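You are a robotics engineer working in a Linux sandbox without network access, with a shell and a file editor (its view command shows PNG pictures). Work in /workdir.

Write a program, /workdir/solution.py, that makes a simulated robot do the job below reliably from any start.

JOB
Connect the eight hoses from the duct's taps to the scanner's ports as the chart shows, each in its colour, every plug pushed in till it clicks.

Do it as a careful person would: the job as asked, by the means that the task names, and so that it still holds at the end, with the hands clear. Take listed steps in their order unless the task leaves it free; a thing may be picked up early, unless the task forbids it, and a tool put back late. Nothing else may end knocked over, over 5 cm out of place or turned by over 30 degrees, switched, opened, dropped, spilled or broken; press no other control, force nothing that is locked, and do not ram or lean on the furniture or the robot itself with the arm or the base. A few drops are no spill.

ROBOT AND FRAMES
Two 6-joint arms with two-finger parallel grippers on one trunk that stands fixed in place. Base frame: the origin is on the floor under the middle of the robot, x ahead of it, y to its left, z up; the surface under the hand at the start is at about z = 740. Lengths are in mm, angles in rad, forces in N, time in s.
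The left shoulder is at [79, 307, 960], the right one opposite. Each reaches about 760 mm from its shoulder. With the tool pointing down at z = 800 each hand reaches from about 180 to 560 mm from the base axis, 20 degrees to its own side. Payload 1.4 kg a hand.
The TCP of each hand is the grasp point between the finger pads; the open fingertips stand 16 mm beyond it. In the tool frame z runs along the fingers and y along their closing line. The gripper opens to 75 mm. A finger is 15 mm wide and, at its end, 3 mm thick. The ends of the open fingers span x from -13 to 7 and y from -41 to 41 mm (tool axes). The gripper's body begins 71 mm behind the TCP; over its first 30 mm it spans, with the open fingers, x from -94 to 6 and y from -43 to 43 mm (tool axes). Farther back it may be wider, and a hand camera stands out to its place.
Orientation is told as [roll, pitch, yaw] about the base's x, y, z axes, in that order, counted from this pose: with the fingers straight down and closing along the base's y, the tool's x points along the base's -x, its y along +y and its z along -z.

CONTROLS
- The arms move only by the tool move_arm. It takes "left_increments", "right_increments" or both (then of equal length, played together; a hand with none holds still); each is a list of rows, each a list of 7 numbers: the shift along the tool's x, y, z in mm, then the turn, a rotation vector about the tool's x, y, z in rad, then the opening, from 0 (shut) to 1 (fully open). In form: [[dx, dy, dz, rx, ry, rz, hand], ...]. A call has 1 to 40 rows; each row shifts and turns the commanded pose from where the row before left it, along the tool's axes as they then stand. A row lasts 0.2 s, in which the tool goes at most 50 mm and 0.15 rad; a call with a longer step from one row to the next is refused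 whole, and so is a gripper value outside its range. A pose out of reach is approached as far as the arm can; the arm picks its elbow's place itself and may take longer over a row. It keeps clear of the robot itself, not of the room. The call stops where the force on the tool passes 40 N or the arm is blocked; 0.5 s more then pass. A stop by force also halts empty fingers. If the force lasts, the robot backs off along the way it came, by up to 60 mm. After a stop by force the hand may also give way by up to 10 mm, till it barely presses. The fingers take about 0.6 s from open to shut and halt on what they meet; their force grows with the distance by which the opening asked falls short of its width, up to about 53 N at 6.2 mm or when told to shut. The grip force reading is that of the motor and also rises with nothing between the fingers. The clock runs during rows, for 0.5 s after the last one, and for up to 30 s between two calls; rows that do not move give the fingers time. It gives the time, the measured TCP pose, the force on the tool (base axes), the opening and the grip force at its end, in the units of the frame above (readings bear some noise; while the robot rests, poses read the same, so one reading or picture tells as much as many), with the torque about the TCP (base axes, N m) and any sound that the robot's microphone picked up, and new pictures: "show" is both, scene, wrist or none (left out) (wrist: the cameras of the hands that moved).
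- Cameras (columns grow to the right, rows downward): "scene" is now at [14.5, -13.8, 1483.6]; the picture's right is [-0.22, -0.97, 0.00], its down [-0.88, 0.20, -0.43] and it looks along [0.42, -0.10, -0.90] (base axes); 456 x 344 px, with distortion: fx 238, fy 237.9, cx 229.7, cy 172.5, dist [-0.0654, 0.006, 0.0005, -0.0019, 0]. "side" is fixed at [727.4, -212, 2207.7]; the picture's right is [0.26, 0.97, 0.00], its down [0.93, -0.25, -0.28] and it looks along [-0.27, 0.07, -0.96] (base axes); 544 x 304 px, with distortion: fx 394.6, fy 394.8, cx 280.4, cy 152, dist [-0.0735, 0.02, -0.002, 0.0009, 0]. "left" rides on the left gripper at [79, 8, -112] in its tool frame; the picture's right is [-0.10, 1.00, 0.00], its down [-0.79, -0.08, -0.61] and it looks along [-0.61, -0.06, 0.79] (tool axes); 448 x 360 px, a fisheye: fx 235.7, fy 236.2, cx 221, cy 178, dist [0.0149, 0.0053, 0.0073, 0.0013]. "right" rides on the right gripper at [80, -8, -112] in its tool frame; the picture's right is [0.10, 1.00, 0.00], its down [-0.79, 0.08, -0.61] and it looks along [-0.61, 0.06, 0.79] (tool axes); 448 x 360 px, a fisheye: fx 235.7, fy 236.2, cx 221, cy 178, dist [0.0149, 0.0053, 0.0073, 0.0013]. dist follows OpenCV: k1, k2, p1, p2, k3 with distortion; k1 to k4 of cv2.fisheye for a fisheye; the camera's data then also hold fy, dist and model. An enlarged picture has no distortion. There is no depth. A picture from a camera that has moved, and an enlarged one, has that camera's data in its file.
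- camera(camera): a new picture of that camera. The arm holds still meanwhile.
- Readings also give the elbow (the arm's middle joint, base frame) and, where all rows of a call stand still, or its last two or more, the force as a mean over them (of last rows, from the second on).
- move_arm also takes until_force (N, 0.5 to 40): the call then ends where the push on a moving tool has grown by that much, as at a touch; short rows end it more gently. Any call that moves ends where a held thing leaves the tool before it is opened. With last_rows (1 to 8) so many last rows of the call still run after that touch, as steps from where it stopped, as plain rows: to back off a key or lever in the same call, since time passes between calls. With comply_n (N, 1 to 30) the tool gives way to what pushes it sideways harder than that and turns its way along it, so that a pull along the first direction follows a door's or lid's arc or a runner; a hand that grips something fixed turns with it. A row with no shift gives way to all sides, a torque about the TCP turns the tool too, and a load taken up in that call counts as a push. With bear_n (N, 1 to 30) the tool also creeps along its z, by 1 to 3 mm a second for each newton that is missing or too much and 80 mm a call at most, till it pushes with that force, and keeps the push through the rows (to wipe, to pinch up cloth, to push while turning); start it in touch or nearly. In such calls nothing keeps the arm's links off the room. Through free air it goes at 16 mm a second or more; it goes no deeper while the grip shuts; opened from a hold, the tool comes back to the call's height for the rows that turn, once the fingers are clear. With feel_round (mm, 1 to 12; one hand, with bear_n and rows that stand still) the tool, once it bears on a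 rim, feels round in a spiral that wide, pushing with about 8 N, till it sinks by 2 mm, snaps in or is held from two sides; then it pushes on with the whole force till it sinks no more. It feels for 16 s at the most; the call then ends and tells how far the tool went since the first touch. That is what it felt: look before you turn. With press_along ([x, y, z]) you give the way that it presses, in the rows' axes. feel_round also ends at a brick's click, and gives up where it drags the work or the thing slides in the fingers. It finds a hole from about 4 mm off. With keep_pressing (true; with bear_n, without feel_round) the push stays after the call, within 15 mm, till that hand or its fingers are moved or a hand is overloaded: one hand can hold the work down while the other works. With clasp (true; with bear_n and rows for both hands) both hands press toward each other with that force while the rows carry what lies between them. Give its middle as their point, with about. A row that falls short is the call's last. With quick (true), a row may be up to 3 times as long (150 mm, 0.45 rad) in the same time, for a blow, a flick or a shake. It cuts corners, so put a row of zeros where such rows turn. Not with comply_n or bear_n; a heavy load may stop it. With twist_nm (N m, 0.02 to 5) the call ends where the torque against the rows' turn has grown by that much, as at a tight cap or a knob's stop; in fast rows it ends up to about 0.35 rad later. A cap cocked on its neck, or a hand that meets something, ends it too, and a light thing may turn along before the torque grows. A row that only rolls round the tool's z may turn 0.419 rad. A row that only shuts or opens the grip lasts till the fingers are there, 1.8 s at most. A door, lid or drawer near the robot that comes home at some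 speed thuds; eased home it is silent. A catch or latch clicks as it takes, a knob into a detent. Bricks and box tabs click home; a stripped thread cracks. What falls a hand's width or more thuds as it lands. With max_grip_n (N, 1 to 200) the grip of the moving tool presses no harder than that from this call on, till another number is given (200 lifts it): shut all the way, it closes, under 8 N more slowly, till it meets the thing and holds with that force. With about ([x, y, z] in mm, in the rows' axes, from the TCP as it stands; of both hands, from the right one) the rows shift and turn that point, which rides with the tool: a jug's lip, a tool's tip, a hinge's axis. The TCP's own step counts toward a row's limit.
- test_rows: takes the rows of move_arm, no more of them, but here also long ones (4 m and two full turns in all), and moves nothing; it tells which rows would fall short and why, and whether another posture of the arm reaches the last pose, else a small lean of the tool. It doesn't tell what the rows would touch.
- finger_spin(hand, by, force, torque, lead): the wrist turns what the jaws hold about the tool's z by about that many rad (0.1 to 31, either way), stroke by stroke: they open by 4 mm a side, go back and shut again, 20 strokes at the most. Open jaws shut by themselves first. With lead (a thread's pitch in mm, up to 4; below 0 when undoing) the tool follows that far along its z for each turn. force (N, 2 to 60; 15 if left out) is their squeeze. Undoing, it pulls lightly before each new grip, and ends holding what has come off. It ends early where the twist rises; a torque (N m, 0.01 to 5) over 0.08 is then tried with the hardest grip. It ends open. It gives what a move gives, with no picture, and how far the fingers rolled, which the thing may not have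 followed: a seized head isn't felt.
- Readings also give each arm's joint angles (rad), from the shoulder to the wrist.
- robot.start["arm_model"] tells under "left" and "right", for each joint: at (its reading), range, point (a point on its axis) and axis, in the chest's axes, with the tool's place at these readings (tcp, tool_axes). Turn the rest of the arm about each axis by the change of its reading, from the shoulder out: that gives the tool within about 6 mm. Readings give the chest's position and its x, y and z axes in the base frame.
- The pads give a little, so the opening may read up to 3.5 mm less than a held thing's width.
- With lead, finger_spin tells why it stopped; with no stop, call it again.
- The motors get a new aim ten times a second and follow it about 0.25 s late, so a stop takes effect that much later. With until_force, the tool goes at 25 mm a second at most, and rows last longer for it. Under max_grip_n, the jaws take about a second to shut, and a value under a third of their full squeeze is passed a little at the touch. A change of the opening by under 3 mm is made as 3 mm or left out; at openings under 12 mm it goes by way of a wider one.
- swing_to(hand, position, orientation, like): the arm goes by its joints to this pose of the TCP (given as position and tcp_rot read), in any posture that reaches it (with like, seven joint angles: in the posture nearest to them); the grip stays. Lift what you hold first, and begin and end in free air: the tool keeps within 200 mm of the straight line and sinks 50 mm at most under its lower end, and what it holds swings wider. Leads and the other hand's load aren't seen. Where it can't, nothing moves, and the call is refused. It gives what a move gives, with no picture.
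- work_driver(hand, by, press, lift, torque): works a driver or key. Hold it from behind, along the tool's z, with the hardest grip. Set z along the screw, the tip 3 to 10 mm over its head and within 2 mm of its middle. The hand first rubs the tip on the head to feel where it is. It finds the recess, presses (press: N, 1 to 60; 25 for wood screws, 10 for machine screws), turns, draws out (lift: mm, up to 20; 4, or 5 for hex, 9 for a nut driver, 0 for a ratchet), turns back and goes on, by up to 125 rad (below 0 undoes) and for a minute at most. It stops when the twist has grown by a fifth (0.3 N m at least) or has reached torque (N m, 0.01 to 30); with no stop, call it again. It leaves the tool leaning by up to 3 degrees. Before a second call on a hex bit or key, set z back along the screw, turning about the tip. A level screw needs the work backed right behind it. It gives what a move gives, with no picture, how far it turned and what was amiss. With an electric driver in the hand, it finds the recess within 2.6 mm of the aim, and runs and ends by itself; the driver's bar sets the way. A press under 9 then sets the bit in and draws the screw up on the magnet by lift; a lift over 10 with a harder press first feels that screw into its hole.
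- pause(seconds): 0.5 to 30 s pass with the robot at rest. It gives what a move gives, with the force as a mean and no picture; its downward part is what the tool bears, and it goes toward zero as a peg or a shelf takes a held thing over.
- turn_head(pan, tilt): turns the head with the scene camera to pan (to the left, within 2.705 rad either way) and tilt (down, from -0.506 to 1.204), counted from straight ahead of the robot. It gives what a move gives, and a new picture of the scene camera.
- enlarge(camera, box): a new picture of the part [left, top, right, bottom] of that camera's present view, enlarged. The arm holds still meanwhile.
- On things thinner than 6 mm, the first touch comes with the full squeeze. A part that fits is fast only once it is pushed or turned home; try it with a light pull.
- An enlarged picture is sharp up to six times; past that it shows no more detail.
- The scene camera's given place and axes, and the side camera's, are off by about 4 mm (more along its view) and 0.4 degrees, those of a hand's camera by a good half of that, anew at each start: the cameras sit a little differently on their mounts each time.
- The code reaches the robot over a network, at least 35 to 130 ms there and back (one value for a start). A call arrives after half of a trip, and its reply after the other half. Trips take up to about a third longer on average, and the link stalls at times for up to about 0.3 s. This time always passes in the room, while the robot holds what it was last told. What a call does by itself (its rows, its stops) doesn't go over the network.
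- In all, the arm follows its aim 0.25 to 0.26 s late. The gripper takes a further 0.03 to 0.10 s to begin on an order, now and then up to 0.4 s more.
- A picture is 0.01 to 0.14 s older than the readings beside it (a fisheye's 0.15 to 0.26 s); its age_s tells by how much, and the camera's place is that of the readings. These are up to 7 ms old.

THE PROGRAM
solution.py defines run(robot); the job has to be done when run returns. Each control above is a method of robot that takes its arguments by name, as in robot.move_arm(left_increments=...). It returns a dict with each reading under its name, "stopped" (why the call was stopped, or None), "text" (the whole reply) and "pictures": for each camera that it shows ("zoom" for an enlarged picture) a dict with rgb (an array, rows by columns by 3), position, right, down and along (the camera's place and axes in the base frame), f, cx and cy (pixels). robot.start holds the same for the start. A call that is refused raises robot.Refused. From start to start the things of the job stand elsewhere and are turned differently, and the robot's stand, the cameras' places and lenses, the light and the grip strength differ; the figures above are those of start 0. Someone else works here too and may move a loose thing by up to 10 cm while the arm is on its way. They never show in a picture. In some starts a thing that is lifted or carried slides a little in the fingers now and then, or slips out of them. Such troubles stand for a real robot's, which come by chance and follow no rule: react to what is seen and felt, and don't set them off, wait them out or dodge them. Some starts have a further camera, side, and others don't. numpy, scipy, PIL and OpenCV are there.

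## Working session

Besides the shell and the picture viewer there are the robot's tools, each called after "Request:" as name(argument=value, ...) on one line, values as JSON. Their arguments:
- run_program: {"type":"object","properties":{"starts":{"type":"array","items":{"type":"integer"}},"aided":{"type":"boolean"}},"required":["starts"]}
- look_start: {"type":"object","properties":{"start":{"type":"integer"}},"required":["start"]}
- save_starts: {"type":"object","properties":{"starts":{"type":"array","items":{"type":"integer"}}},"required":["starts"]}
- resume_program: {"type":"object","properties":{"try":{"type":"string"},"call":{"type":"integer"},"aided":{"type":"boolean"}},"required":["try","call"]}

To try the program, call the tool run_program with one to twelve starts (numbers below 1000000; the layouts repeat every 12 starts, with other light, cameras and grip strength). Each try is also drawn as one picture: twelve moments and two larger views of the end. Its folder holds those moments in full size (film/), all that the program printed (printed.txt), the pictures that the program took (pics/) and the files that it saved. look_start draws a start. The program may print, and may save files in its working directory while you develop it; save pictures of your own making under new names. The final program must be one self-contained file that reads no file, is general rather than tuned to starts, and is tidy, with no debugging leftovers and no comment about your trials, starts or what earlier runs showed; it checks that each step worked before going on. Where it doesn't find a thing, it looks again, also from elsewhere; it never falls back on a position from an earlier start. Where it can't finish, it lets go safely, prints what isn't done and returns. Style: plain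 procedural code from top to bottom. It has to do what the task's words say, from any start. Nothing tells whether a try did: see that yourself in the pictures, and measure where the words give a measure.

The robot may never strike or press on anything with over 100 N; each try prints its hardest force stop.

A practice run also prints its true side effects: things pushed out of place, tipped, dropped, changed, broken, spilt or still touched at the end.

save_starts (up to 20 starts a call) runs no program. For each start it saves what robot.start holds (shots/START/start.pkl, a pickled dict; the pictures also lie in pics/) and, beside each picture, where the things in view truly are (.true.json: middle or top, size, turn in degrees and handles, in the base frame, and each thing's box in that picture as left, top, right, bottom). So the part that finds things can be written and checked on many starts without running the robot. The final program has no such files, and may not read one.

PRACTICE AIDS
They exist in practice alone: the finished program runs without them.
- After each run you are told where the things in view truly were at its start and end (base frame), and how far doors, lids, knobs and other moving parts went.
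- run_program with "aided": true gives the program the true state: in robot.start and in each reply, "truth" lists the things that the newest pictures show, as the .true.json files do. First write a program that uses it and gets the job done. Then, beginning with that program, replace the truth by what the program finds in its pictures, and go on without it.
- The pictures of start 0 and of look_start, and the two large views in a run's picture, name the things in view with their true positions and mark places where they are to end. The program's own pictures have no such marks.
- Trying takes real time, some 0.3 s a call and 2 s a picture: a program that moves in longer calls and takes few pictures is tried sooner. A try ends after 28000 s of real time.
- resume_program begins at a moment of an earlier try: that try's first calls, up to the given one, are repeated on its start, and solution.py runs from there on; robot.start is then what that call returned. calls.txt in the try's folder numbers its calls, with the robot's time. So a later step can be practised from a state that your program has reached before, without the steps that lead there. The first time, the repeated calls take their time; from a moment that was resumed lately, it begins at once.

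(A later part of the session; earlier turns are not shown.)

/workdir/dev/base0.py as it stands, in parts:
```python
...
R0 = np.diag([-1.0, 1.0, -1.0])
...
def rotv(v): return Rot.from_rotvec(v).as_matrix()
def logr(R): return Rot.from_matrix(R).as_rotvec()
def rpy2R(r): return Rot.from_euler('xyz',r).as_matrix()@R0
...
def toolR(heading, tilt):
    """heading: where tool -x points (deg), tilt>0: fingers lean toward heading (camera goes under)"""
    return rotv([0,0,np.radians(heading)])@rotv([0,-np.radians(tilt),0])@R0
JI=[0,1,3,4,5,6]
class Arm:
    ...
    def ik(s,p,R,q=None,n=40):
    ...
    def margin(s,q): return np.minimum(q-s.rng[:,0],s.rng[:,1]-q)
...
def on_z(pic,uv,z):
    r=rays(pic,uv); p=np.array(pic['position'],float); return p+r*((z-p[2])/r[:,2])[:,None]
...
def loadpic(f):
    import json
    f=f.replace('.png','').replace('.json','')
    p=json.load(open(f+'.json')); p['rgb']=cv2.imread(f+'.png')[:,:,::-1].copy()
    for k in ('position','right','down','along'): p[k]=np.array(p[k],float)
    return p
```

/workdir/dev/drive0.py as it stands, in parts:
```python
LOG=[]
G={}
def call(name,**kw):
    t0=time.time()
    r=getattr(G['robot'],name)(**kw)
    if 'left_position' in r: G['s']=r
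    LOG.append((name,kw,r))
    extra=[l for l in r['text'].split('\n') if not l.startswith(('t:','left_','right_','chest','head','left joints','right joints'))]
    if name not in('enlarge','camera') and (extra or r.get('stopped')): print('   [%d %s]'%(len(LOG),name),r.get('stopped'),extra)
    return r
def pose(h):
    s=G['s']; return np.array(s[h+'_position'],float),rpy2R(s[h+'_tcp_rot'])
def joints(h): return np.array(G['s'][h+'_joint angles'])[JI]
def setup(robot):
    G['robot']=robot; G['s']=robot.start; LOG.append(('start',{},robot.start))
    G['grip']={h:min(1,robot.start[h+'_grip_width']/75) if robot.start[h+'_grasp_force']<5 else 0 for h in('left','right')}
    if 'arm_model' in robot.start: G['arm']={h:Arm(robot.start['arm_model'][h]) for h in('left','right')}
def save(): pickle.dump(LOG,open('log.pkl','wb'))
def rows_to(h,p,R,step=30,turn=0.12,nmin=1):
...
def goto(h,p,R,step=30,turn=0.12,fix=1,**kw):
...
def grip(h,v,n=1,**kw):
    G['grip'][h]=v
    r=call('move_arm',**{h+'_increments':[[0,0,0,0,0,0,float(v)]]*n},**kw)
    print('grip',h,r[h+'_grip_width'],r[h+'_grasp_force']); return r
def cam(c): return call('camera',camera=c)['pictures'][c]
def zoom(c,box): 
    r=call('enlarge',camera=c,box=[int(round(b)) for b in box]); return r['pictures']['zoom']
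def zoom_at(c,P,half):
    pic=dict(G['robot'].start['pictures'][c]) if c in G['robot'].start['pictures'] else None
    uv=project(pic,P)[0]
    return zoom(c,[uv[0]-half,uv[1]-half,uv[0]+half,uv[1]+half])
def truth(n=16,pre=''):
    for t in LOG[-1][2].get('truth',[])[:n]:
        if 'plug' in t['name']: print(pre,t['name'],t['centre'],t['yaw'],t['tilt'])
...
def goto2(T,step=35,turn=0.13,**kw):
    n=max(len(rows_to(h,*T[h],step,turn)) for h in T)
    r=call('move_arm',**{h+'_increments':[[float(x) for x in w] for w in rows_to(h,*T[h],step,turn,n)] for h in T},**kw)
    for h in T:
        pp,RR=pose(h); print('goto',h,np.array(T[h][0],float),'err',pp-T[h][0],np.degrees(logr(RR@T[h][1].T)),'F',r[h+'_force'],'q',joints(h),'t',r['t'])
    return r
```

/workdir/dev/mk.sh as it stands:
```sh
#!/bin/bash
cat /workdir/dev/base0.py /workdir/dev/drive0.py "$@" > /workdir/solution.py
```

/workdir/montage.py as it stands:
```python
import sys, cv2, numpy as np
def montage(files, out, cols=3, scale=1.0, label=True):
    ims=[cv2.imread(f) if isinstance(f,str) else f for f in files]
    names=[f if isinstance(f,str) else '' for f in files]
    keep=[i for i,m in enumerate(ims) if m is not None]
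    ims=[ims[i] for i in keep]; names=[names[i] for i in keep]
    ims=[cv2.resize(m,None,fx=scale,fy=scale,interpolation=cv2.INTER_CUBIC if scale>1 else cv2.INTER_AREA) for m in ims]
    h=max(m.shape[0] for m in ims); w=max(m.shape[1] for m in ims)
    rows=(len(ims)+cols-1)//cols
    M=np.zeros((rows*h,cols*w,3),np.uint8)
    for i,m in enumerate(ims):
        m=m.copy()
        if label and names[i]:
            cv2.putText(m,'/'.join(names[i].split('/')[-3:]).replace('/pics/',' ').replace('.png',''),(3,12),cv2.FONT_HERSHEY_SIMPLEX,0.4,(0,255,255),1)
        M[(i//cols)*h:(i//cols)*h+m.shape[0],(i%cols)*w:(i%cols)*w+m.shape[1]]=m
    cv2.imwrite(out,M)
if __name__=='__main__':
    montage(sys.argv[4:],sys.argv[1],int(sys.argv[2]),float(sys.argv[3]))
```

View /workdir/tmp/m.png

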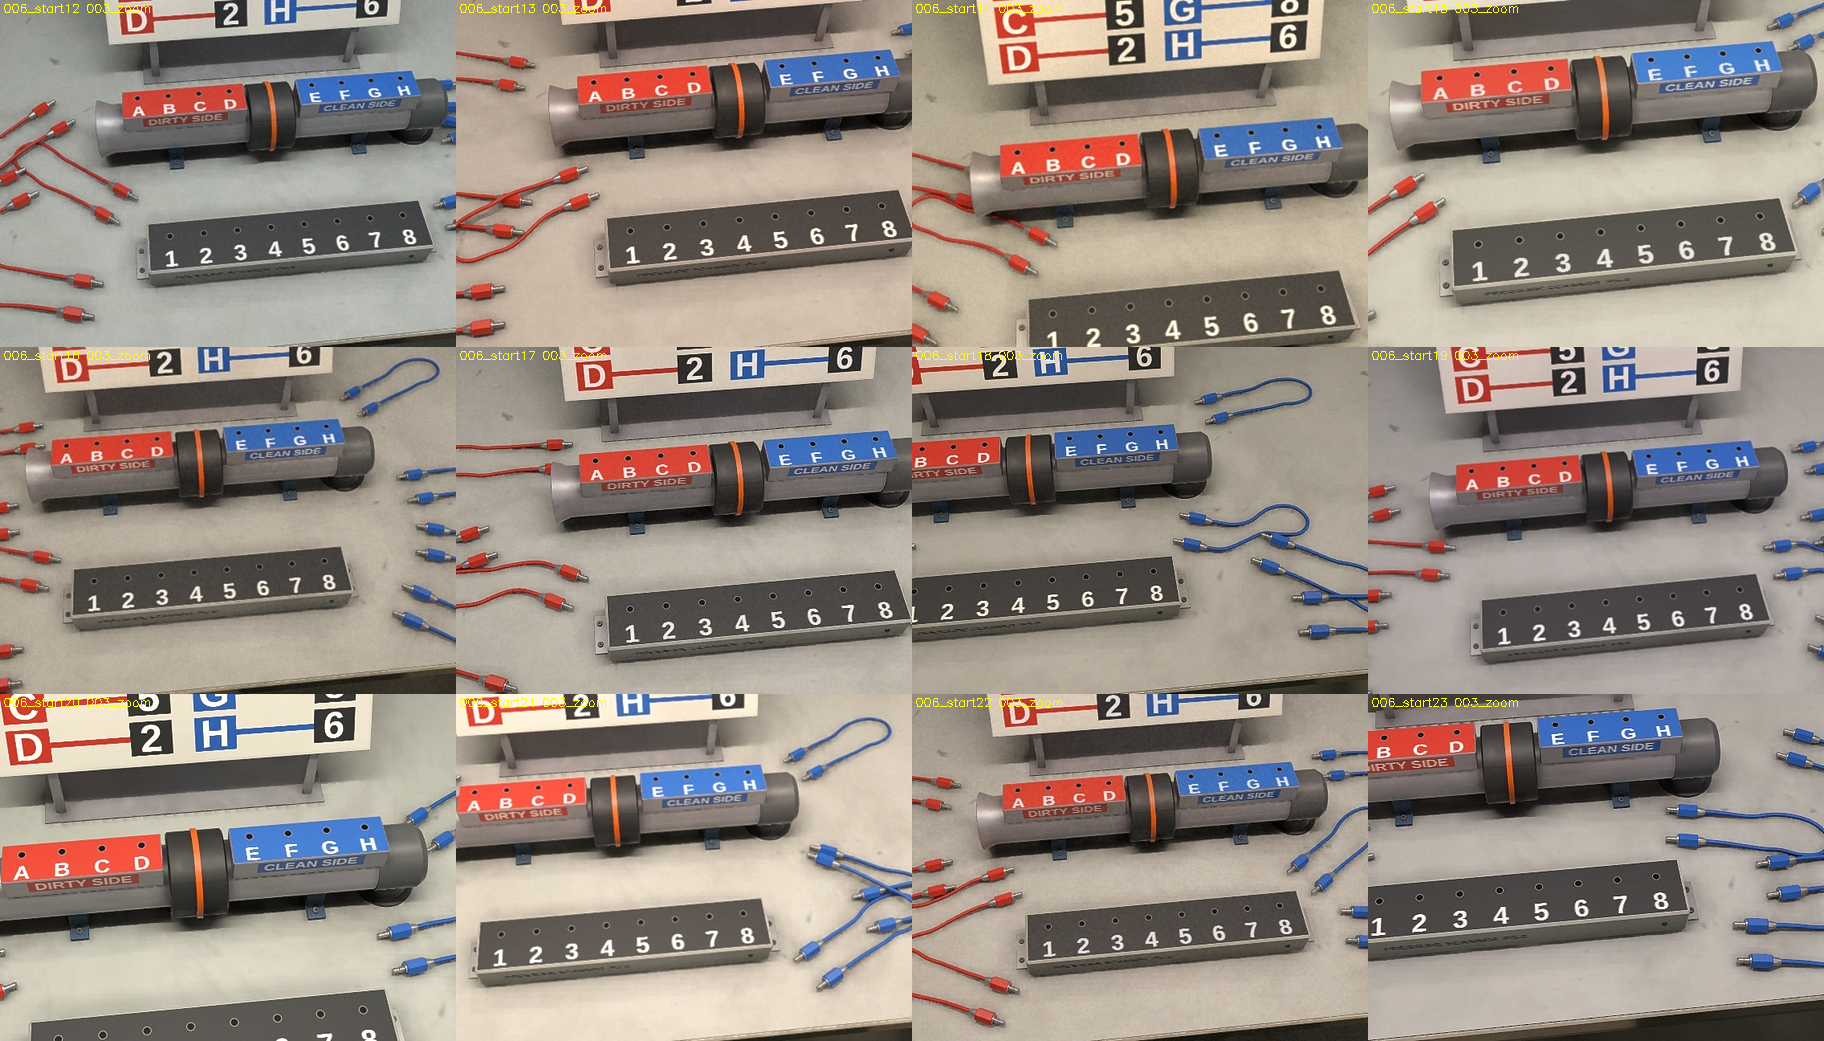

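View /workdir/tmp/m2.png

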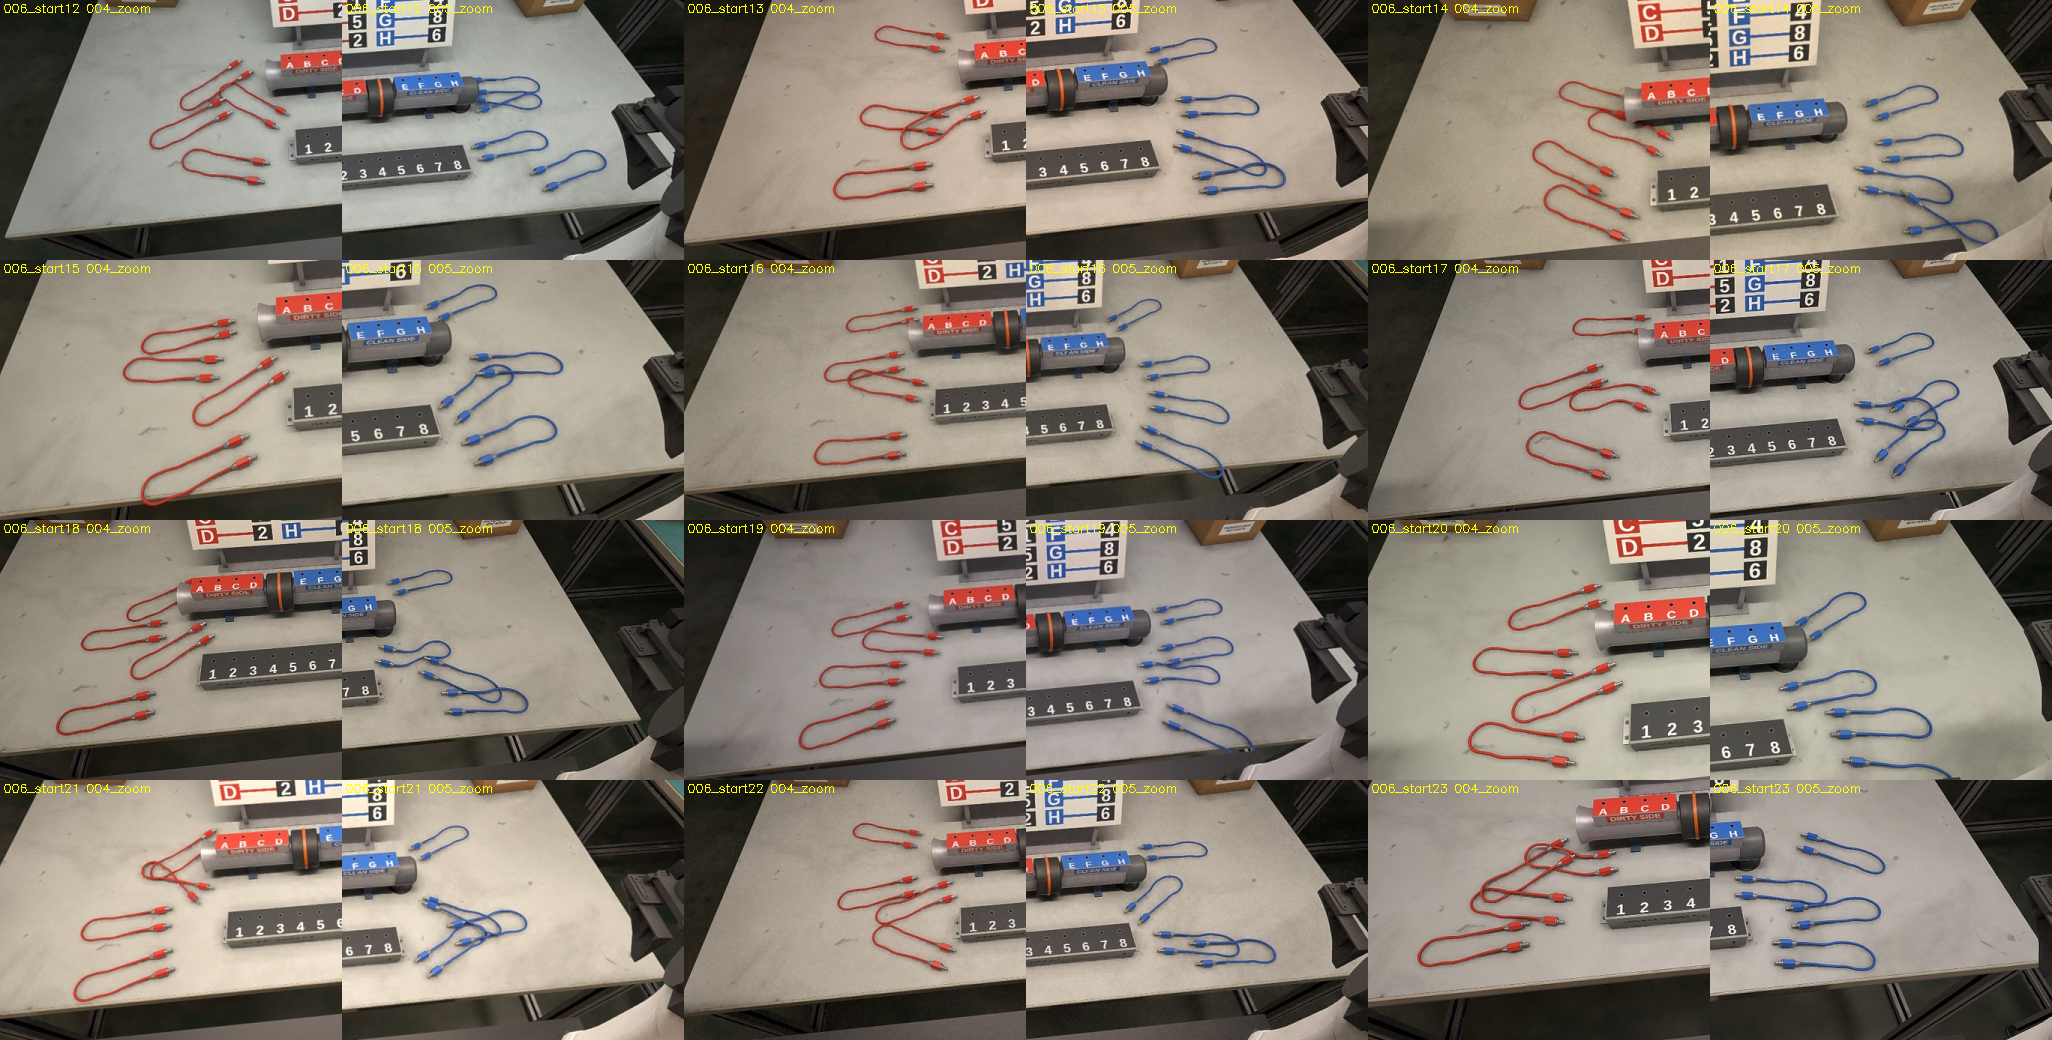

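```bash
cd /workdir/dev; cat > t4.py <<'E'
from base0 import *
rig=[]
for s in range(12,24):
    pic=loadpic(f'../runs/006_start{s}/pics/003_zoom')
    im=pic['rgb'].astype(float)
    blue=((im[...,2]>1.5*im[...,0])&(im[...,2]>110)).astype(np.uint8)
    n,lab,st,ce=cv2.connectedComponentsWithStats(blue)
    best=None
    for i in range(1,n):
        if st[i,4]>1200:
            v,u=np.nonzero(lab==i); P=on_z(pic,np.c_[u,v],848)
            r=cv2.minAreaRect(P[:,:2].astype(np.float32))
            if 140<max(r[1])<175: print(s,np.array(r[0]),np.array(r[1]),round(r[2],1)); rig.append((r[0][0]+8-168,r[0][1]+115))
rig=np.array(rig);print(rig); np.save('rig.npy',rig)
d=pickle.load(open('../shots/0/start.pkl','rb'))
A={h:Arm(d['arm_model'][h]) for h in('left','right')}
def feas(h,p,tilt):
    out=[]
    for hd in range(-90,91,15):
        R=toolR(hd,tilt); q,ok=A[h].ik(np.array(p),R,[0,0.6,1.5,0.5,1.57,0])
        out.append('#' if ok and A[h].margin(q).min()>0.15 and q[2]>0.45 else '+' if ok else '.')
    return ''.join(out)
for x,y in rig:
    print('rig %4d %4d'%(x,y),' L:A',feas('left',[x+168,y+175,900],57),'L:D',feas('left',[x+168,y+55,900],57),'R:H',feas('right',[x+168,y-175,900],57),'R:E',feas('right',[x+168,y-55,900],57),'| R:1',feas('right',[x,y+147,820],57),'R:5',feas('right',[x,y-21,820],57),'L:8',feas('left',[x,y-147,820],57),'L:4',feas('left',[x,y+21,820],57),'| L:1',feas('left',[x,y+147,820],57),'L:5',feas('left',[x,y-21,820],57),'R:8',feas('right',[x,y-147,820],57))
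E
python3 t4.py
```

```text
12 [ 532.96 -257.9 ] [157.76  42.42] 90.0
13 [ 552.3  -274.55] [ 42.6  161.67] 0.6
14 [ 451.16 -230.35] [ 41.64 159.11] 0.2
15 [ 547.19 -212.51] [ 41.58 157.96] 0.6
16 [ 543.77 -165.17] [157.6   41.64] 89.8
17 [ 502.77 -265.45] [158.61  42.63] 89.9
18 [541.03 -57.6 ] [156.48  41.33] 89.6
19 [ 497.29 -214.89] [ 42.11 158.34] 0.2
20 [ 443.04 -159.96] [156.6   41.71] 89.9
21 [ 543.28 -112.48] [157.87  41.49] 89.7
22 [ 541.63 -217.74] [ 41.82 157.49] 0.1
23 [ 599.14 -112.88] [ 42.61 158.33] 0.1
[[ 372.96 -142.9 ]
 [ 392.3  -159.55]
 [ 291.16 -115.35]
 [ 387.19  -97.51]
 [ 383.77  -50.17]
 [ 342.77 -150.45]
 [ 381.03   57.4 ]
 [ 337.29  -99.89]
 [ 283.04  -44.96]
 [ 383.28    2.52]
 [ 381.63 -102.74]
 [ 439.14    2.12]]
rig  372 -142  L:A #########.... L:D ########..... R:H .###########. R:E ..########### | R:1 ...+######### R:5 ..+########## L:8 #####........ L:4 ########..... | L:1 #########+... L:5 ########..... R:8 .#####+#####.
rig  392 -159  L:A #########.... L:D .######...... R:H .##########+. R:E ..##########+ | R:1 ...########## R:5 ..########### L:8 +###......... L:4 ########..... | L:1 #########+... L:5 #######...... R:8 .###########.
rig  291 -115  L:A ##########... L:D #########.... R:H .###########+ R:E ..########### | R:1 ....+######## R:5 ...+###++++## L:8 ######....... L:4 ########+.... | L:1 #########.... L:5 ########..... R:8 ..##+....+##.
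rig  387  -97  L:A ##########... L:D ########..... R:H .###########. R:E ..########### | R:1 ....######### R:5 ...########## L:8 ######....... L:4 #########.... | L:1 ##########... L:5 ########..... R:8 .+###########
rig  383  -50  L:A ##########... L:D #########.... R:H ..##########+ R:E ...########## | R:1 ....######### R:5 ...########## L:8 #######...... L:4 #########+... | L:1 ##########... L:5 #########.... R:8 ..###########
rig  342 -150  L:A #########+... L:D ########..... R:H +###########. R:E ..########### | R:1 ....######### R:5 ..+####++#### L:8 #####........ L:4 ########..... | L:1 #########.... L:5 ########..... R:8 .####+++####.
rig  381   57  L:A +##########.. L:D ##########... R:H ...########## R:E ....######### | R:1 ......####### R:5 ...+######### L:8 #########.... L:4 ##########... | L:1 ###########.. L:5 ##########... R:8 ...##########
rig  337  -99  L:A ##########... L:D #########.... R:H .###########+ R:E ..########### | R:1 ....######### R:5 ...########## L:8 ######....... L:4 #########.... | L:1 #########+... L:5 ########..... R:8 ..###++++###+
rig  283  -44  L:A ###########.. L:D #########+... R:H .+########### R:E ..+########## | R:1 ....+######## R:5 ....######### L:8 #######...... L:4 ########+.... | L:1 ##+++####.... L:5 ########+.... R:8 ...###+...+##
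rig  383    2  L:A ###########.. L:D ##########... R:H ..########### R:E ...########## | R:1 .....######## R:5 ...+######### L:8 ########..... L:4 #########+... | L:1 ##########+.. L:5 #########+... R:8 ..+##########
rig  381 -102  L:A ##########... L:D ########..... R:H .###########. R:E ..########### | R:1 ....######### R:5 ...########## L:8 ######....... L:4 #########.... | L:1 ##########... L:5 ########..... R:8 .+##########+
rig  439    2  L:A .#########... L:D .########.... R:H ...#########. R:E ....########. | R:1 .....######## R:5 ...########## L:8 ########..... L:4 ##########... | L:1 ###########.. L:5 #########+... R:8 ..###########
```

```bash
cd /workdir/dev; sed -i 's/^def save():/import builtins\n_OUT=open("out.txt","w")\ndef print(*a,**k): builtins.print(*a,file=_OUT,flush=True)\ndef save():/' drive0.py
cat >> drive0.py <<'E'
def rel(h,dp,n=1,**kw):
    p,R=pose(h); d=R.T@np.array(dp,float)/n
    r=call('move_arm',**{h+'_increments':[[*map(float,d),0,0,0,float(G['grip'][h])]]*n},**kw)
    print('rel',dp,'moved',pose(h)[0]-p,'F',r[h+'_force'],'t',r['t'],'w',r[h+'_grip_width']); return r
def tplug(i): 
    t=[t for t in LOG[-1][2]['truth'] if 'plug' in t['name']][i]; return np.array(t['centre'])
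E
cat > e4.py <<'E'
def run(robot):
    setup(robot)
    R=toolR(74,-35); P=np.array([354,104,747.])
    G['grip']['left']=0.45
    goto2({'right':([250,-400,1000],toolR(0,0)),'left':([330,200,900],toolR(40,-10))})
    goto('left',P-R[:,2]*10+[0,0,40],R,fix=0)
    goto('left',P-R[:,2]*9+[0,0,2],R,fix=0)
    grip('left',0)
    goto('left',P+[0,0,200],R,fix=0)
    H=np.array([386.3,-46.5,780]); R=toolR(-30,55)
    goto('left',H+[0,0,130],R,fix=0)
    goto2({'left':(H+[0,0,65],R),'right':([400,-180,880],toolR(90,45))}); cam('scene'); truth(3)
    rel('left',H+[0,0,22.5+20]-tplug(1)); cam('left'); zoom('left',[131,60,311,240]); cam('right'); zoom('right',[150,60,290,200]); zoom_at('scene',H,40); truth(3)
    rel('left',H+[0,0,22.5+5]-tplug(1)); zoom('left',[161,60,281,180]); zoom('right',[150,60,290,200]); cam('scene'); truth(3)
    rel('left',[0,0,-12],n=4,until_force=5); zoom('left',[161,60,281,180]); zoom('right',[150,60,290,200]); cam('scene'); truth(3)
    d=[float(x) for x in pose('left')[1].T@[0,0,-1]]
    rel('left',[0,0,0],n=2,bear_n=25,feel_round=4,press_along=d); zoom('left',[161,60,281,180]); zoom('right',[150,60,290,200]); cam('scene'); truth(3)
    grip('left',0.3); rel('left',-pose('left')[1][:,2]*80,n=4); cam('right');  zoom_at('scene',H,60); truth(3)
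    save()
E
./mk.sh e4.py; cat > show.sh <<'E'
#!/bin/bash
cd /workdir; R=${3:-$(ls -d runs/* | tail -1)}; cut -c1-260 $R/out.txt; tail -5 $R/printed.txt; python3 montage.py tmp/m.png ${1:-5} ${2:-0.8} $(ls $R/pics/*.png | grep -v /000_)
E
chmod +x show.sh
```

```text
(no output)
```

Request:
run_program(starts=[0], aided=true)

```text
start 0: the program ran to its end; ended at 40 s after 30 calls; force stops 0; side effects: none; picture: runs/007_start0/film.png
truly, at the start (base frame, mm): red test hose middle [361.0, 207.0, 744.0]; red hose plug middle [313.0, 116.0, 747.0], turned 165.0 degrees; red hose plug middle [354.0, 104.0, 747.0], turned 164.0 degrees; red test hose middle [519.0, 147.0, 744.0]; red hose plug middle [442.0, 79.0, 747.0], turned 143.0 degrees; red hose plug middle [476.0, 54.0, 747.0], turned 143.0 degrees; red test hose middle [452.0, 288.0, 744.0]; red hose plug middle [477.0, 189.0, 747.0], turned -153.0 degrees; red hose plug middle [516.0, 208.0, 747.0], turned -153.0 degrees; red test hose middle [552.0, 238.0, 745.0]; red hose plug middle [591.0, 142.0, 747.0], turned -147.0 degrees; red hose plug middle [630.0, 171.0, 747.0], turned -143.0 degrees; blue test hose middle [347.0, -593.0, 744.0]; blue hose plug middle [300.0, -502.0, 747.0], turned 16.0 degrees; blue hose plug middle [340.0, -490.0, 747.0], turned 16.0 degrees; blue test hose middle [416.0, -480.0, 744.0]
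truly, at the end (base frame, mm): red test hose middle [415.0, 62.0, 747.0]; red hose plug middle [459.0, -28.0, 747.0], turned -145.0 degrees; red hose plug middle [436.0, -27.0, 748.0], turned 173.0 degrees; red test hose middle [519.0, 147.0, 744.0]; red hose plug middle [443.0, 79.0, 747.0], turned 144.0 degrees; red hose plug middle [476.0, 54.0, 747.0], turned 143.0 degrees; red test hose middle [452.0, 288.0, 744.0]; red hose plug middle [477.0, 189.0, 747.0], turned -153.0 degrees; red hose plug middle [516.0, 208.0, 747.0], turned -153.0 degrees; red test hose middle [552.0, 238.0, 745.0]; red hose plug middle [592.0, 142.0, 747.0], turned -147.0 degrees; red hose plug middle [630.0, 171.0, 747.0], turned -143.0 degrees; blue test hose middle [347.0, -593.0, 744.0]; blue hose plug middle [300.0, -502.0, 747.0], turned 16.0 degrees; blue hose plug middle [340.0, -490.0, 747.0], turned 16.0 degrees; blue test hose middle [416.0, -480.0, 744.0]
```

```bash
/workdir/dev/show.sh
```

```text
goto right [ 250. -400. 1000.] err [ 4.1  0.3 -0.2] [-0.29 -0.4   0.11] F [1.2, -1.4, 0.2] q [-0.39 -0.06  1.8   1.39  1.57 -0.4 ] t 2.0
goto left [330. 200. 900.] err [0.5 3.2 4.3] [ 0.23 -0.45 -0.05] F [-1.0, -0.7, -0.1] q [0.15 0.3  1.83 1.13 1.45 0.84] t 2.0
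goto left [355.58 109.51 795.19] err [ 1.62 -1.21 -0.29] [ 0.2  -0.3  -0.33] F [-0.8, 0.5, 1.2] q [0.2  0.65 2.02 0.53 0.97 1.46] t 3.9
goto left [355.42 108.96 756.37] err [-0.52 -1.06  1.73] [-0.18 -0.19  0.13] F [-1.2, 2.9, 4.4] q [0.2  0.75 2.04 0.4  0.96 1.47] t 4.9
grip left 15.0 53.3
goto left [354. 104. 947.] err [ -1.2   0.3 -12.1] [-0.15  0.97  0.2 ] F [0.5, 0.3, -1.6] q [0.21 0.34 1.84 1.03 0.96 1.49] t 7.8
goto left [386.3 -46.5 910. ] err [ 1.3 -1.6 13. ] [-0.43 -0.42  0.14] F [0.7, -0.3, 1.1] q [ 0.9   0.27  2.03 -0.09  1.88  0.23] t 12.2
goto left [386.3 -46.5 845. ] err [ 1.1 -0.7 -1.2] [-0.23 -0.4   0.09] F [0.3, 0.1, 0.3] q [ 0.9   0.45  2.15 -0.4   1.88  0.22] t 15.6
goto right [ 400. -180.  880.] err [-5.9 -2.8  0.8] [-0.47  0.58 -1.03] F [-2.7, -0.7, 0.6] q [ 0.1   0.31  1.94  0.79  0.8  -1.41] t 15.6
 red hose plug [435.0, -5.0, 762.0] 49.0 14
 red hose plug [391.0, -55.0, 844.0] 63.0 3
rel [ -4.7   8.5 -21.5] moved [ -5.1   8.7 -21.9] F [-0.8, -0.1, 0.9] t 16.4 w 15.0
 red hose plug [434.0, -4.0, 762.0] 52.0 14
 red hose plug [386.0, -47.0, 823.0] 62.0 3
rel [  0.3   0.5 -15.5] moved [ -0.2   0.5 -15.9] F [-0.8, -0.4, 1.2] t 17.4 w 15.0
 red hose plug [433.0, -4.0, 762.0] 52.0 13
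 red hose plug [386.0, -46.0, 806.0] 62.0 2
rel [0, 0, -12] moved [ 3.  -3.7 -4.3] F [-1.4, 0.3, 3.2] t 19.0 w 15.0
 red hose plug [433.0, -5.0, 762.0] 52.0 13
 red hose plug [389.0, -50.0, 803.0] 62.0 4
   [24 move_arm] None ['the left tool went since the first touch: [-3.3, 2.1, -2.7]']
rel [0, 0, 0] moved [-2.  -3.5 -6.5] F [2.8, -1.4, 7.3] t 36.9 w 15.0
 red hose plug [428.0, 0.0, 761.0] 56.0 26
 red hose plug [390.0, -52.0, 802.0] 63.0 18
grip left 22.8 0.1
rel [-63.78  37.89  29.93] moved [-87.9  64.9 -10.6] F [0.8, -1.0, -2.4] t 39.8 w 23.0
 red hose plug [459.0, -28.0, 747.0] -145.0 90
 red hose plug [436.0, -27.0, 748.0] 173.0 80
```

View /workdir/tmp/m.png

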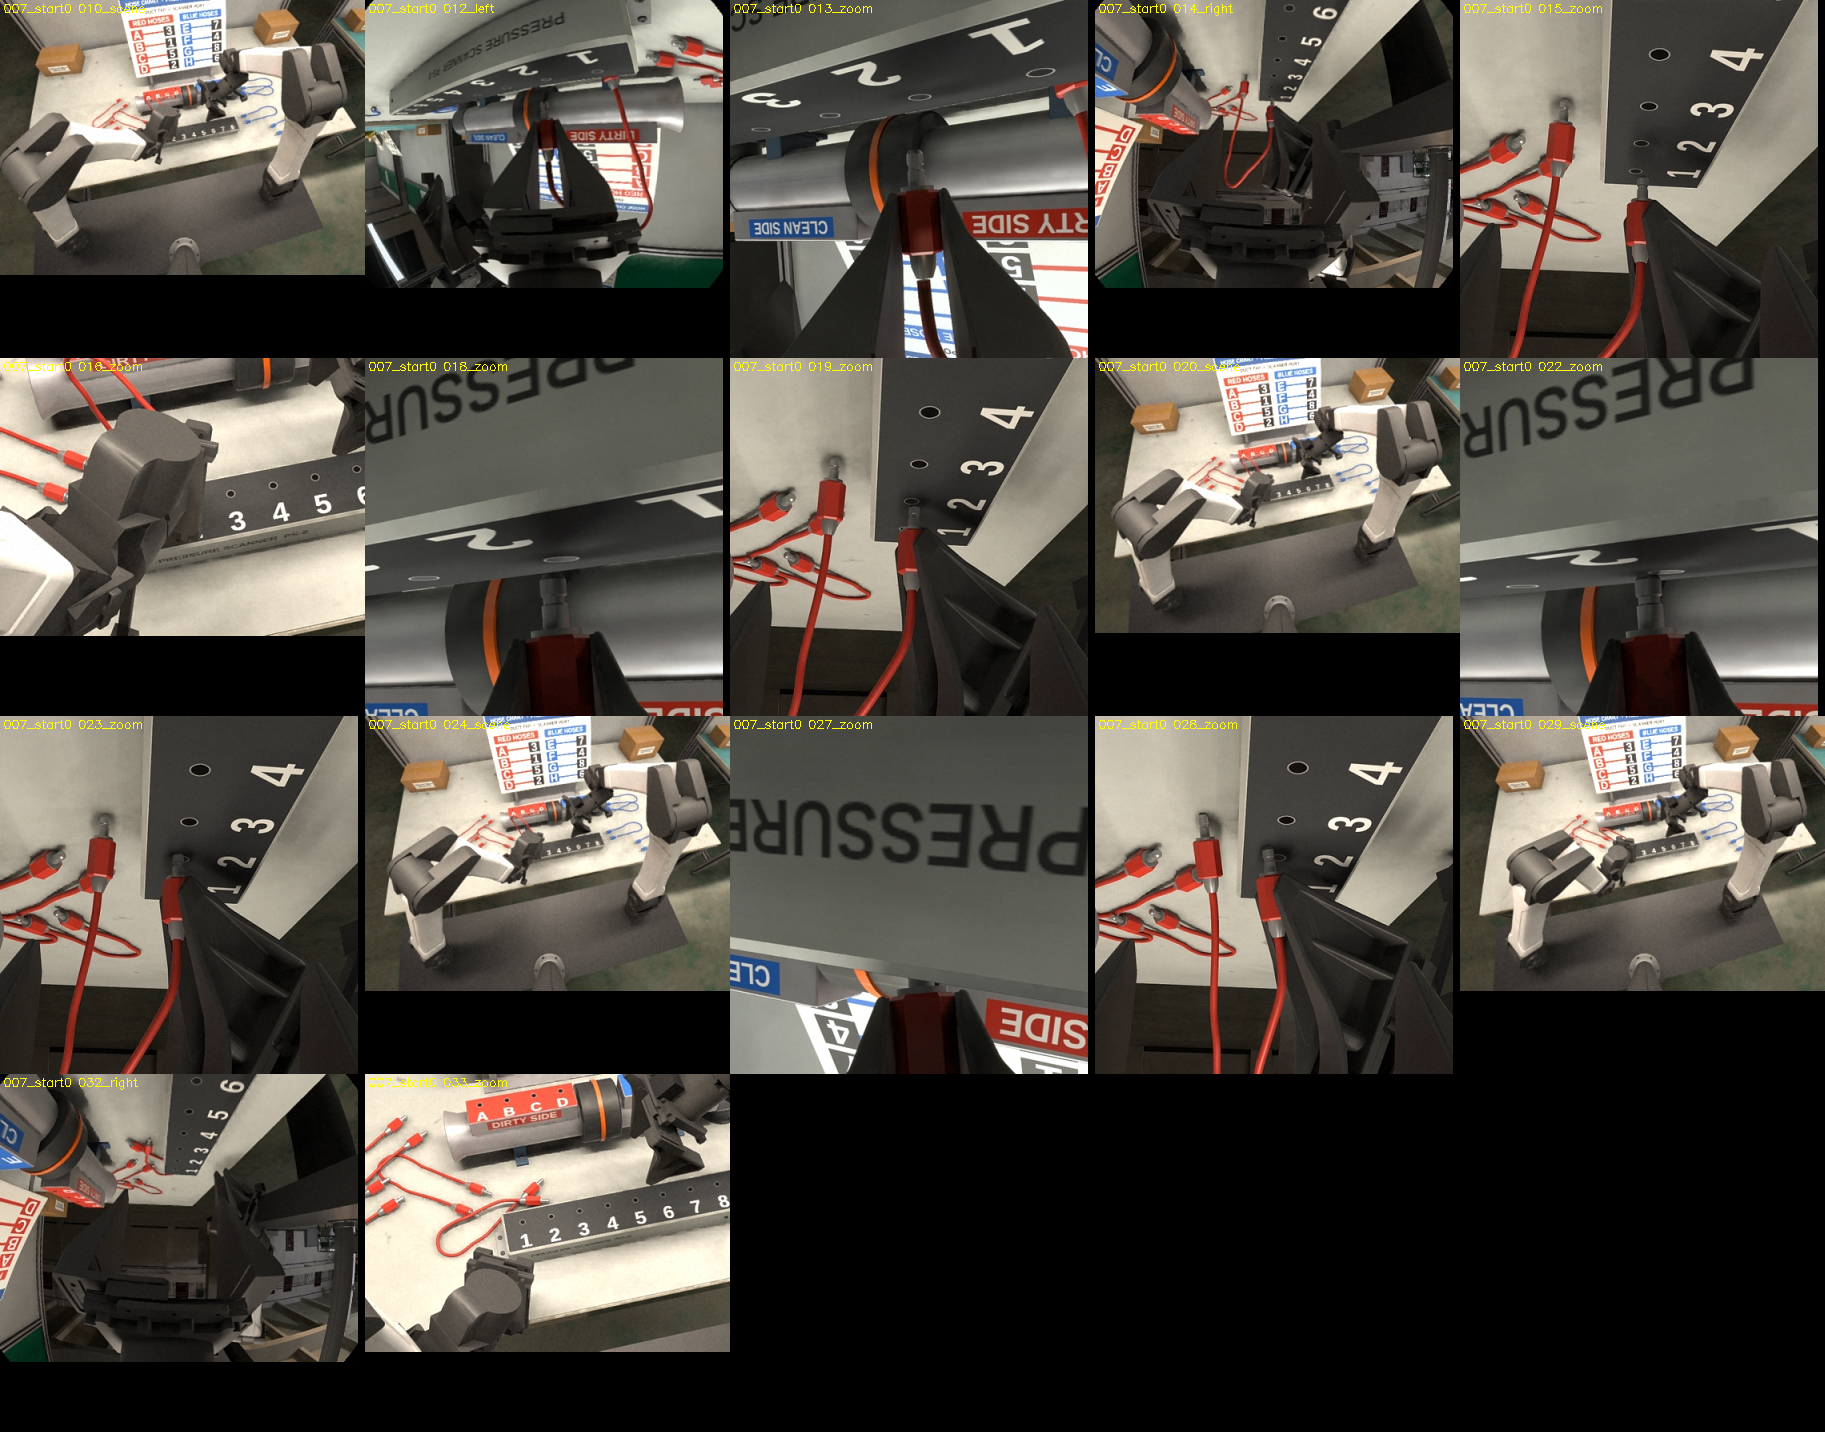

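```bash
cd /workdir/dev; cat > t5.py <<'E'
from base0 import *
import sys
np.set_printoptions(precision=3)
L=pickle.load(open(sys.argv[1]+'/log.pkl','rb')); h=sys.argv[2]
a=Arm(L[0][2]['arm_model'][h])
pc,Rc=np.array(L[0][2][h+'_position']),rpy2R(L[0][2][h+'_tcp_rot'])
for i,(n,k,r) in enumerate(L):
    if n=='move_arm' and h+'_increments' in k:
        print(i,{x:y for x,y in k.items() if 'incr' not in x},r['stopped'],r[h+'_position'],r[h+'_tcp_rot'],np.array(r[h+'_joint angles'])[JI],r[h+'_force'],r[h+'_torque'])
print(L[-9][2]['text'][:100])
for i,(n,k,r) in enumerate(L):
    if 'bear_n' in k or 'until_force' in k: print(r['text'])
E
python3 t5.py ../runs/007_start0 left | grep -v "^right\|^chest\|^head"
```

```text
1 {} None [330.5, 203.2, 904.3] [-0.002, 0.166, 0.697] [0.155 0.297 1.829 1.126 1.445 0.845] [-1.0, -0.7, -0.1] [0.0, 0.01, -0.05]
2 {} None [357.2, 108.3, 794.9] [-0.005, 0.606, 1.283] [0.195 0.646 2.021 0.532 0.967 1.461] [-0.8, 0.5, 1.2] [0.03, -0.03, -0.04]
3 {} None [354.9, 107.9, 758.1] [-0.005, 0.613, 1.291] [0.195 0.754 2.039 0.401 0.96  1.471] [-1.2, 2.9, 4.4] [0.1, 0.05, -0.08]
4 {} None [352.2, 108.5, 757.8] [0.014, 0.618, 1.302] [0.194 0.757 2.039 0.415 0.956 1.47 ] [-0.6, 0.6, 2.9] [0.06, 0.0, -0.01]
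5 {} None [352.8, 104.3, 934.9] [0.019, 0.618, 1.306] [0.206 0.335 1.841 1.03  0.956 1.485] [0.5, 0.3, -1.6] [-0.02, -0.08, 0.01]
6 {} None [387.6, -48.1, 923.0] [-0.005, -0.97, -0.517] [ 0.902  0.265  2.032 -0.091  1.881  0.225] [0.7, -0.3, 1.1] [-0.01, 0.1, -0.01]
7 {} None [387.4, -47.2, 843.8] [0.0, -0.968, -0.522] [ 0.902  0.449  2.155 -0.396  1.883  0.222] [0.3, 0.1, 0.3] [0.0, 0.06, -0.02]
9 {} None [382.3, -38.5, 821.9] [0.007, -0.969, -0.527] [ 0.899  0.489  2.215 -0.496  1.881  0.218] [-0.8, -0.1, 0.9] [0.06, 0.03, 0.03]
15 {} None [382.1, -38.0, 806.0] [0.009, -0.968, -0.529] [ 0.899  0.541  2.225 -0.557  1.881  0.218] [-0.8, -0.4, 1.2] [0.04, 0.03, 0.06]
19 {'until_force': 5} None [385.1, -41.7, 801.7] [-0.007, -0.993, -0.515] [ 0.901  0.571  2.227 -0.616  1.883  0.216] [-1.4, 0.3, 3.2] [0.06, 0.06, 0.01]
23 {'bear_n': 25, 'feel_round': 4, 'press_along': [0.8376682835990799, 0.003823223997963199, 0.5461659359667472]} None [383.1, -45.2, 795.2] [-0.253, -1.204, -0.279] [ 0.918  0.705  2.363 -1.122  1.916  0.229] [2.8, -1.4, 7.3] [-0.08, -0.11, 0.0]
27 {} None [378.5, -40.2, 784.5] [-0.19, -1.18, -0.331] [ 0.923  0.719  2.37  -1.108  1.927  0.229] [0.9, 0.4, 7.8] [0.05, -0.13, -0.03]
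28 {} None [290.6, 24.7, 773.9] [0.019, -0.965, -0.544] [ 1.026  0.468  2.672 -0.899  1.979  0.291] [0.8, -1.0, -2.4] [-0.05, -0.03, -0.03]
taken
t: 19.0
left_position: [385.1, -41.7, 801.7]
left_tcp_rot: [-0.007, -0.993, -0.515]
left_force: [-1.4, 0.3, 3.2]
left_torque: [0.06, 0.06, 0.01]
left_grip_width: 15.0
left_grasp_force: 53.1
left_joint angles: [0.901, 0.571, 0.0, 2.227, -0.616, 1.883, 0.216]
left_elbow: [161.0, 173.0, 1182.0]
left joints allow a turn about the tool's z of: [2.269, -1.745]
t: 36.9
left_position: [383.1, -45.2, 795.2]
left_tcp_rot: [-0.253, -1.204, -0.279]
left_force: [2.8, -1.4, 7.3]
left_mean force: [-1.27, 1.15, 7.97]
left_torque: [-0.08, -0.11, 0.0]
left_grip_width: 15.0
left_grasp_force: 52.6
left_joint angles: [0.918, 0.705, 0.0, 2.363, -1.122, 1.916, 0.229]
left_elbow: [176.1, 147.9, 1161.0]
left joints allow a turn about the tool's z of: [0.873, -1.396]
the left tool went since the first touch: [-3.3, 2.1, -2.7]
```

```bash
cd /workdir/dev; cat > e5.py <<'E'
CMD={}
def mv(h,p,R,n=None,**kw):
    p0,Ra=CMD[h]; p=np.array(p,float); w=logr(Ra.T@R)
    n=n or int(max(1,np.ceil(np.linalg.norm(p-p0)/30),np.ceil(np.linalg.norm(w)/0.12)))
    rows=[[float(x) for x in [*((Ra@rotv(w*i/n)).T@(p-p0)/n),*(w/n),G['grip'][h]]] for i in range(n)]
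    r=call('move_arm',**{h+'_increments':rows},**kw); CMD[h]=(p,R)
    qc,ok=G['arm'][h].ik(p,R,joints(h)); r['qc']=qc
    pp,RR=pose(h)
    print('cmd',p,'err',pp-p,np.degrees(logr(RR@R.T)),'dq',np.round(1000*(joints(h)-qc)),'F',r[h+'_force'],r[h+'_torque'],'t',r['t'])
def run(robot):
    setup(robot)
    for h in('left','right'): CMD[h]=(pose(h)[0],R0.copy())
    h='left'; G['grip'][h]=0.2
    mv('right',[250,-450,1000],R0)
    R=toolR(-20,55); p=np.array([450,380,900.])
    mv(h,[330,380,1000],toolR(-20,30)); mv(h,p,R); mv(h,p,R); mv(h,p,R,n=5)
    for d in [[0,0,3]]*5+[[0,0,-3]]*5+[[1.5,0,0]]*4+[[-1.5,0,0]]*4+[[0,1.5,0]]*4+[[0,-1.5,0]]*4+[[0,0,60]]+[[0,0,0]]*2+[[0,0,-60]]+[[0,0,0]]:
        p=p+d; mv(h,p,R)
    p=np.array([420,450,790.]); R=toolR(0,30); mv(h,[420,450,900],R); mv(h,p,R)
    for i in range(9):
        p=p+[0,0,-10]; mv(h,p,R,n=2)
    for i in range(4):
        p=p+[0,8,0]; mv(h,p,R,n=2)
    mv(h,[420,450,850],R)
    save()
E
./mk.sh e5.py
```

```text
(no output)
```

Request:
run_program(starts=[0,5])

```text
start 0: the program ran to its end; ended at 49 s after 52 calls; force stops 1, the hardest at 44 N; side effects: none; picture: runs/008_start0/film.png
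truly, at the start (base frame, mm): red test hose middle [361.0, 207.0, 744.0]; red hose plug middle [313.0, 116.0, 747.0], turned 165.0 degrees; red hose plug middle [354.0, 104.0, 747.0], turned 164.0 degrees; red test hose middle [519.0, 147.0, 744.0]; red hose plug middle [442.0, 79.0, 747.0], turned 143.0 degrees; red hose plug middle [476.0, 54.0, 747.0], turned 143.0 degrees; red test hose middle [452.0, 288.0, 744.0]; red hose plug middle [477.0, 189.0, 747.0], turned -153.0 degrees; red hose plug middle [516.0, 208.0, 747.0], turned -153.0 degrees; red test hose middle [552.0, 238.0, 745.0]; red hose plug middle [591.0, 142.0, 747.0], turned -147.0 degrees; red hose plug middle [630.0, 171.0, 747.0], turned -143.0 degrees; blue test hose middle [347.0, -593.0, 744.0]; blue hose plug middle [300.0, -502.0, 747.0], turned 16.0 degrees; blue hose plug middle [340.0, -490.0, 747.0], turned 16.0 degrees; blue test hose middle [416.0, -480.0, 744.0]
truly, at the end (base frame, mm): red test hose middle [361.0, 207.0, 744.0]; red hose plug middle [313.0, 116.0, 747.0], turned 165.0 degrees; red hose plug middle [354.0, 104.0, 747.0], turned 164.0 degrees; red test hose middle [519.0, 147.0, 744.0]; red hose plug middle [442.0, 79.0, 747.0], turned 143.0 degrees; red hose plug middle [476.0, 54.0, 747.0], turned 143.0 degrees; red test hose middle [452.0, 288.0, 744.0]; red hose plug middle [477.0, 189.0, 747.0], turned -153.0 degrees; red hose plug middle [516.0, 208.0, 747.0], turned -153.0 degrees; red test hose middle [552.0, 238.0, 745.0]; red hose plug middle [591.0, 142.0, 747.0], turned -147.0 degrees; red hose plug middle [630.0, 171.0, 747.0], turned -143.0 degrees; blue test hose middle [347.0, -593.0, 744.0]; blue hose plug middle [300.0, -502.0, 747.0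], turned 16.0 degrees; blue hose plug middle [340.0, -490.0, 747.0], turned 16.0 degrees; blue test hose middle [416.0, -480.0, 744.0]

start 5: the program ran to its end; ended at 52 s after 52 calls; force stops 1, the hardest at 43 N; side effects: none; picture: runs/008_start5/film.png
truly, at the start (base frame, mm): red test hose middle [294.0, 253.0, 744.0]; red hose plug middle [237.0, 167.0, 747.0], turned 158.0 degrees; red hose plug middle [276.0, 152.0, 747.0], turned 158.0 degrees; red test hose middle [404.0, 171.0, 744.0]; red hose plug middle [370.0, 85.0, 747.0], turned 152.0 degrees; red hose plug middle [407.0, 66.0, 747.0], turned 152.0 degrees; red test hose middle [428.0, 284.0, 744.0]; red hose plug middle [438.0, 182.0, 747.0], turned -162.0 degrees; red hose plug middle [478.0, 194.0, 747.0], turned -162.0 degrees; red test hose middle [598.0, 185.0, 744.0]; red hose plug middle [571.0, 85.0, 747.0], turned 177.0 degrees; red hose plug middle [613.0, 83.0, 747.0], turned 177.0 degrees; blue test hose middle [310.0, -503.0, 744.0]; blue hose plug middle [243.0, -428.0, 747.0], turned 34.0 degrees; blue hose plug middle [278.0, -404.0, 747.0], turned 34.0 degrees; blue test hose middle [408.0, -584.0, 744.0]
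truly, at the end (base frame, mm): red test hose middle [294.0, 253.0, 744.0]; red hose plug middle [237.0, 167.0, 747.0], turned 158.0 degrees; red hose plug middle [276.0, 152.0, 747.0], turned 158.0 degrees; red test hose middle [404.0, 171.0, 744.0]; red hose plug middle [370.0, 85.0, 747.0], turned 152.0 degrees; red hose plug middle [407.0, 66.0, 747.0], turned 152.0 degrees; red test hose middle [428.0, 284.0, 744.0]; red hose plug middle [438.0, 182.0, 747.0], turned -162.0 degrees; red hose plug middle [478.0, 194.0, 747.0], turned -162.0 degrees; red test hose middle [598.0, 185.0, 744.0]; red hose plug middle [571.0, 85.0, 747.0], turned 177.0 degrees; red hose plug middle [613.0, 83.0, 747.0], turned 177.0 degrees; blue test hose middle [310.0, -503.0, 744.0]; blue hose plug middle [243.0, -428.0, 747.0], turned 34.0 degrees; blue hose plug middle [278.0, -404.0, 747.0], turned 34.0 degrees; blue test hose middle [408.0, -584.0, 744.0]
```

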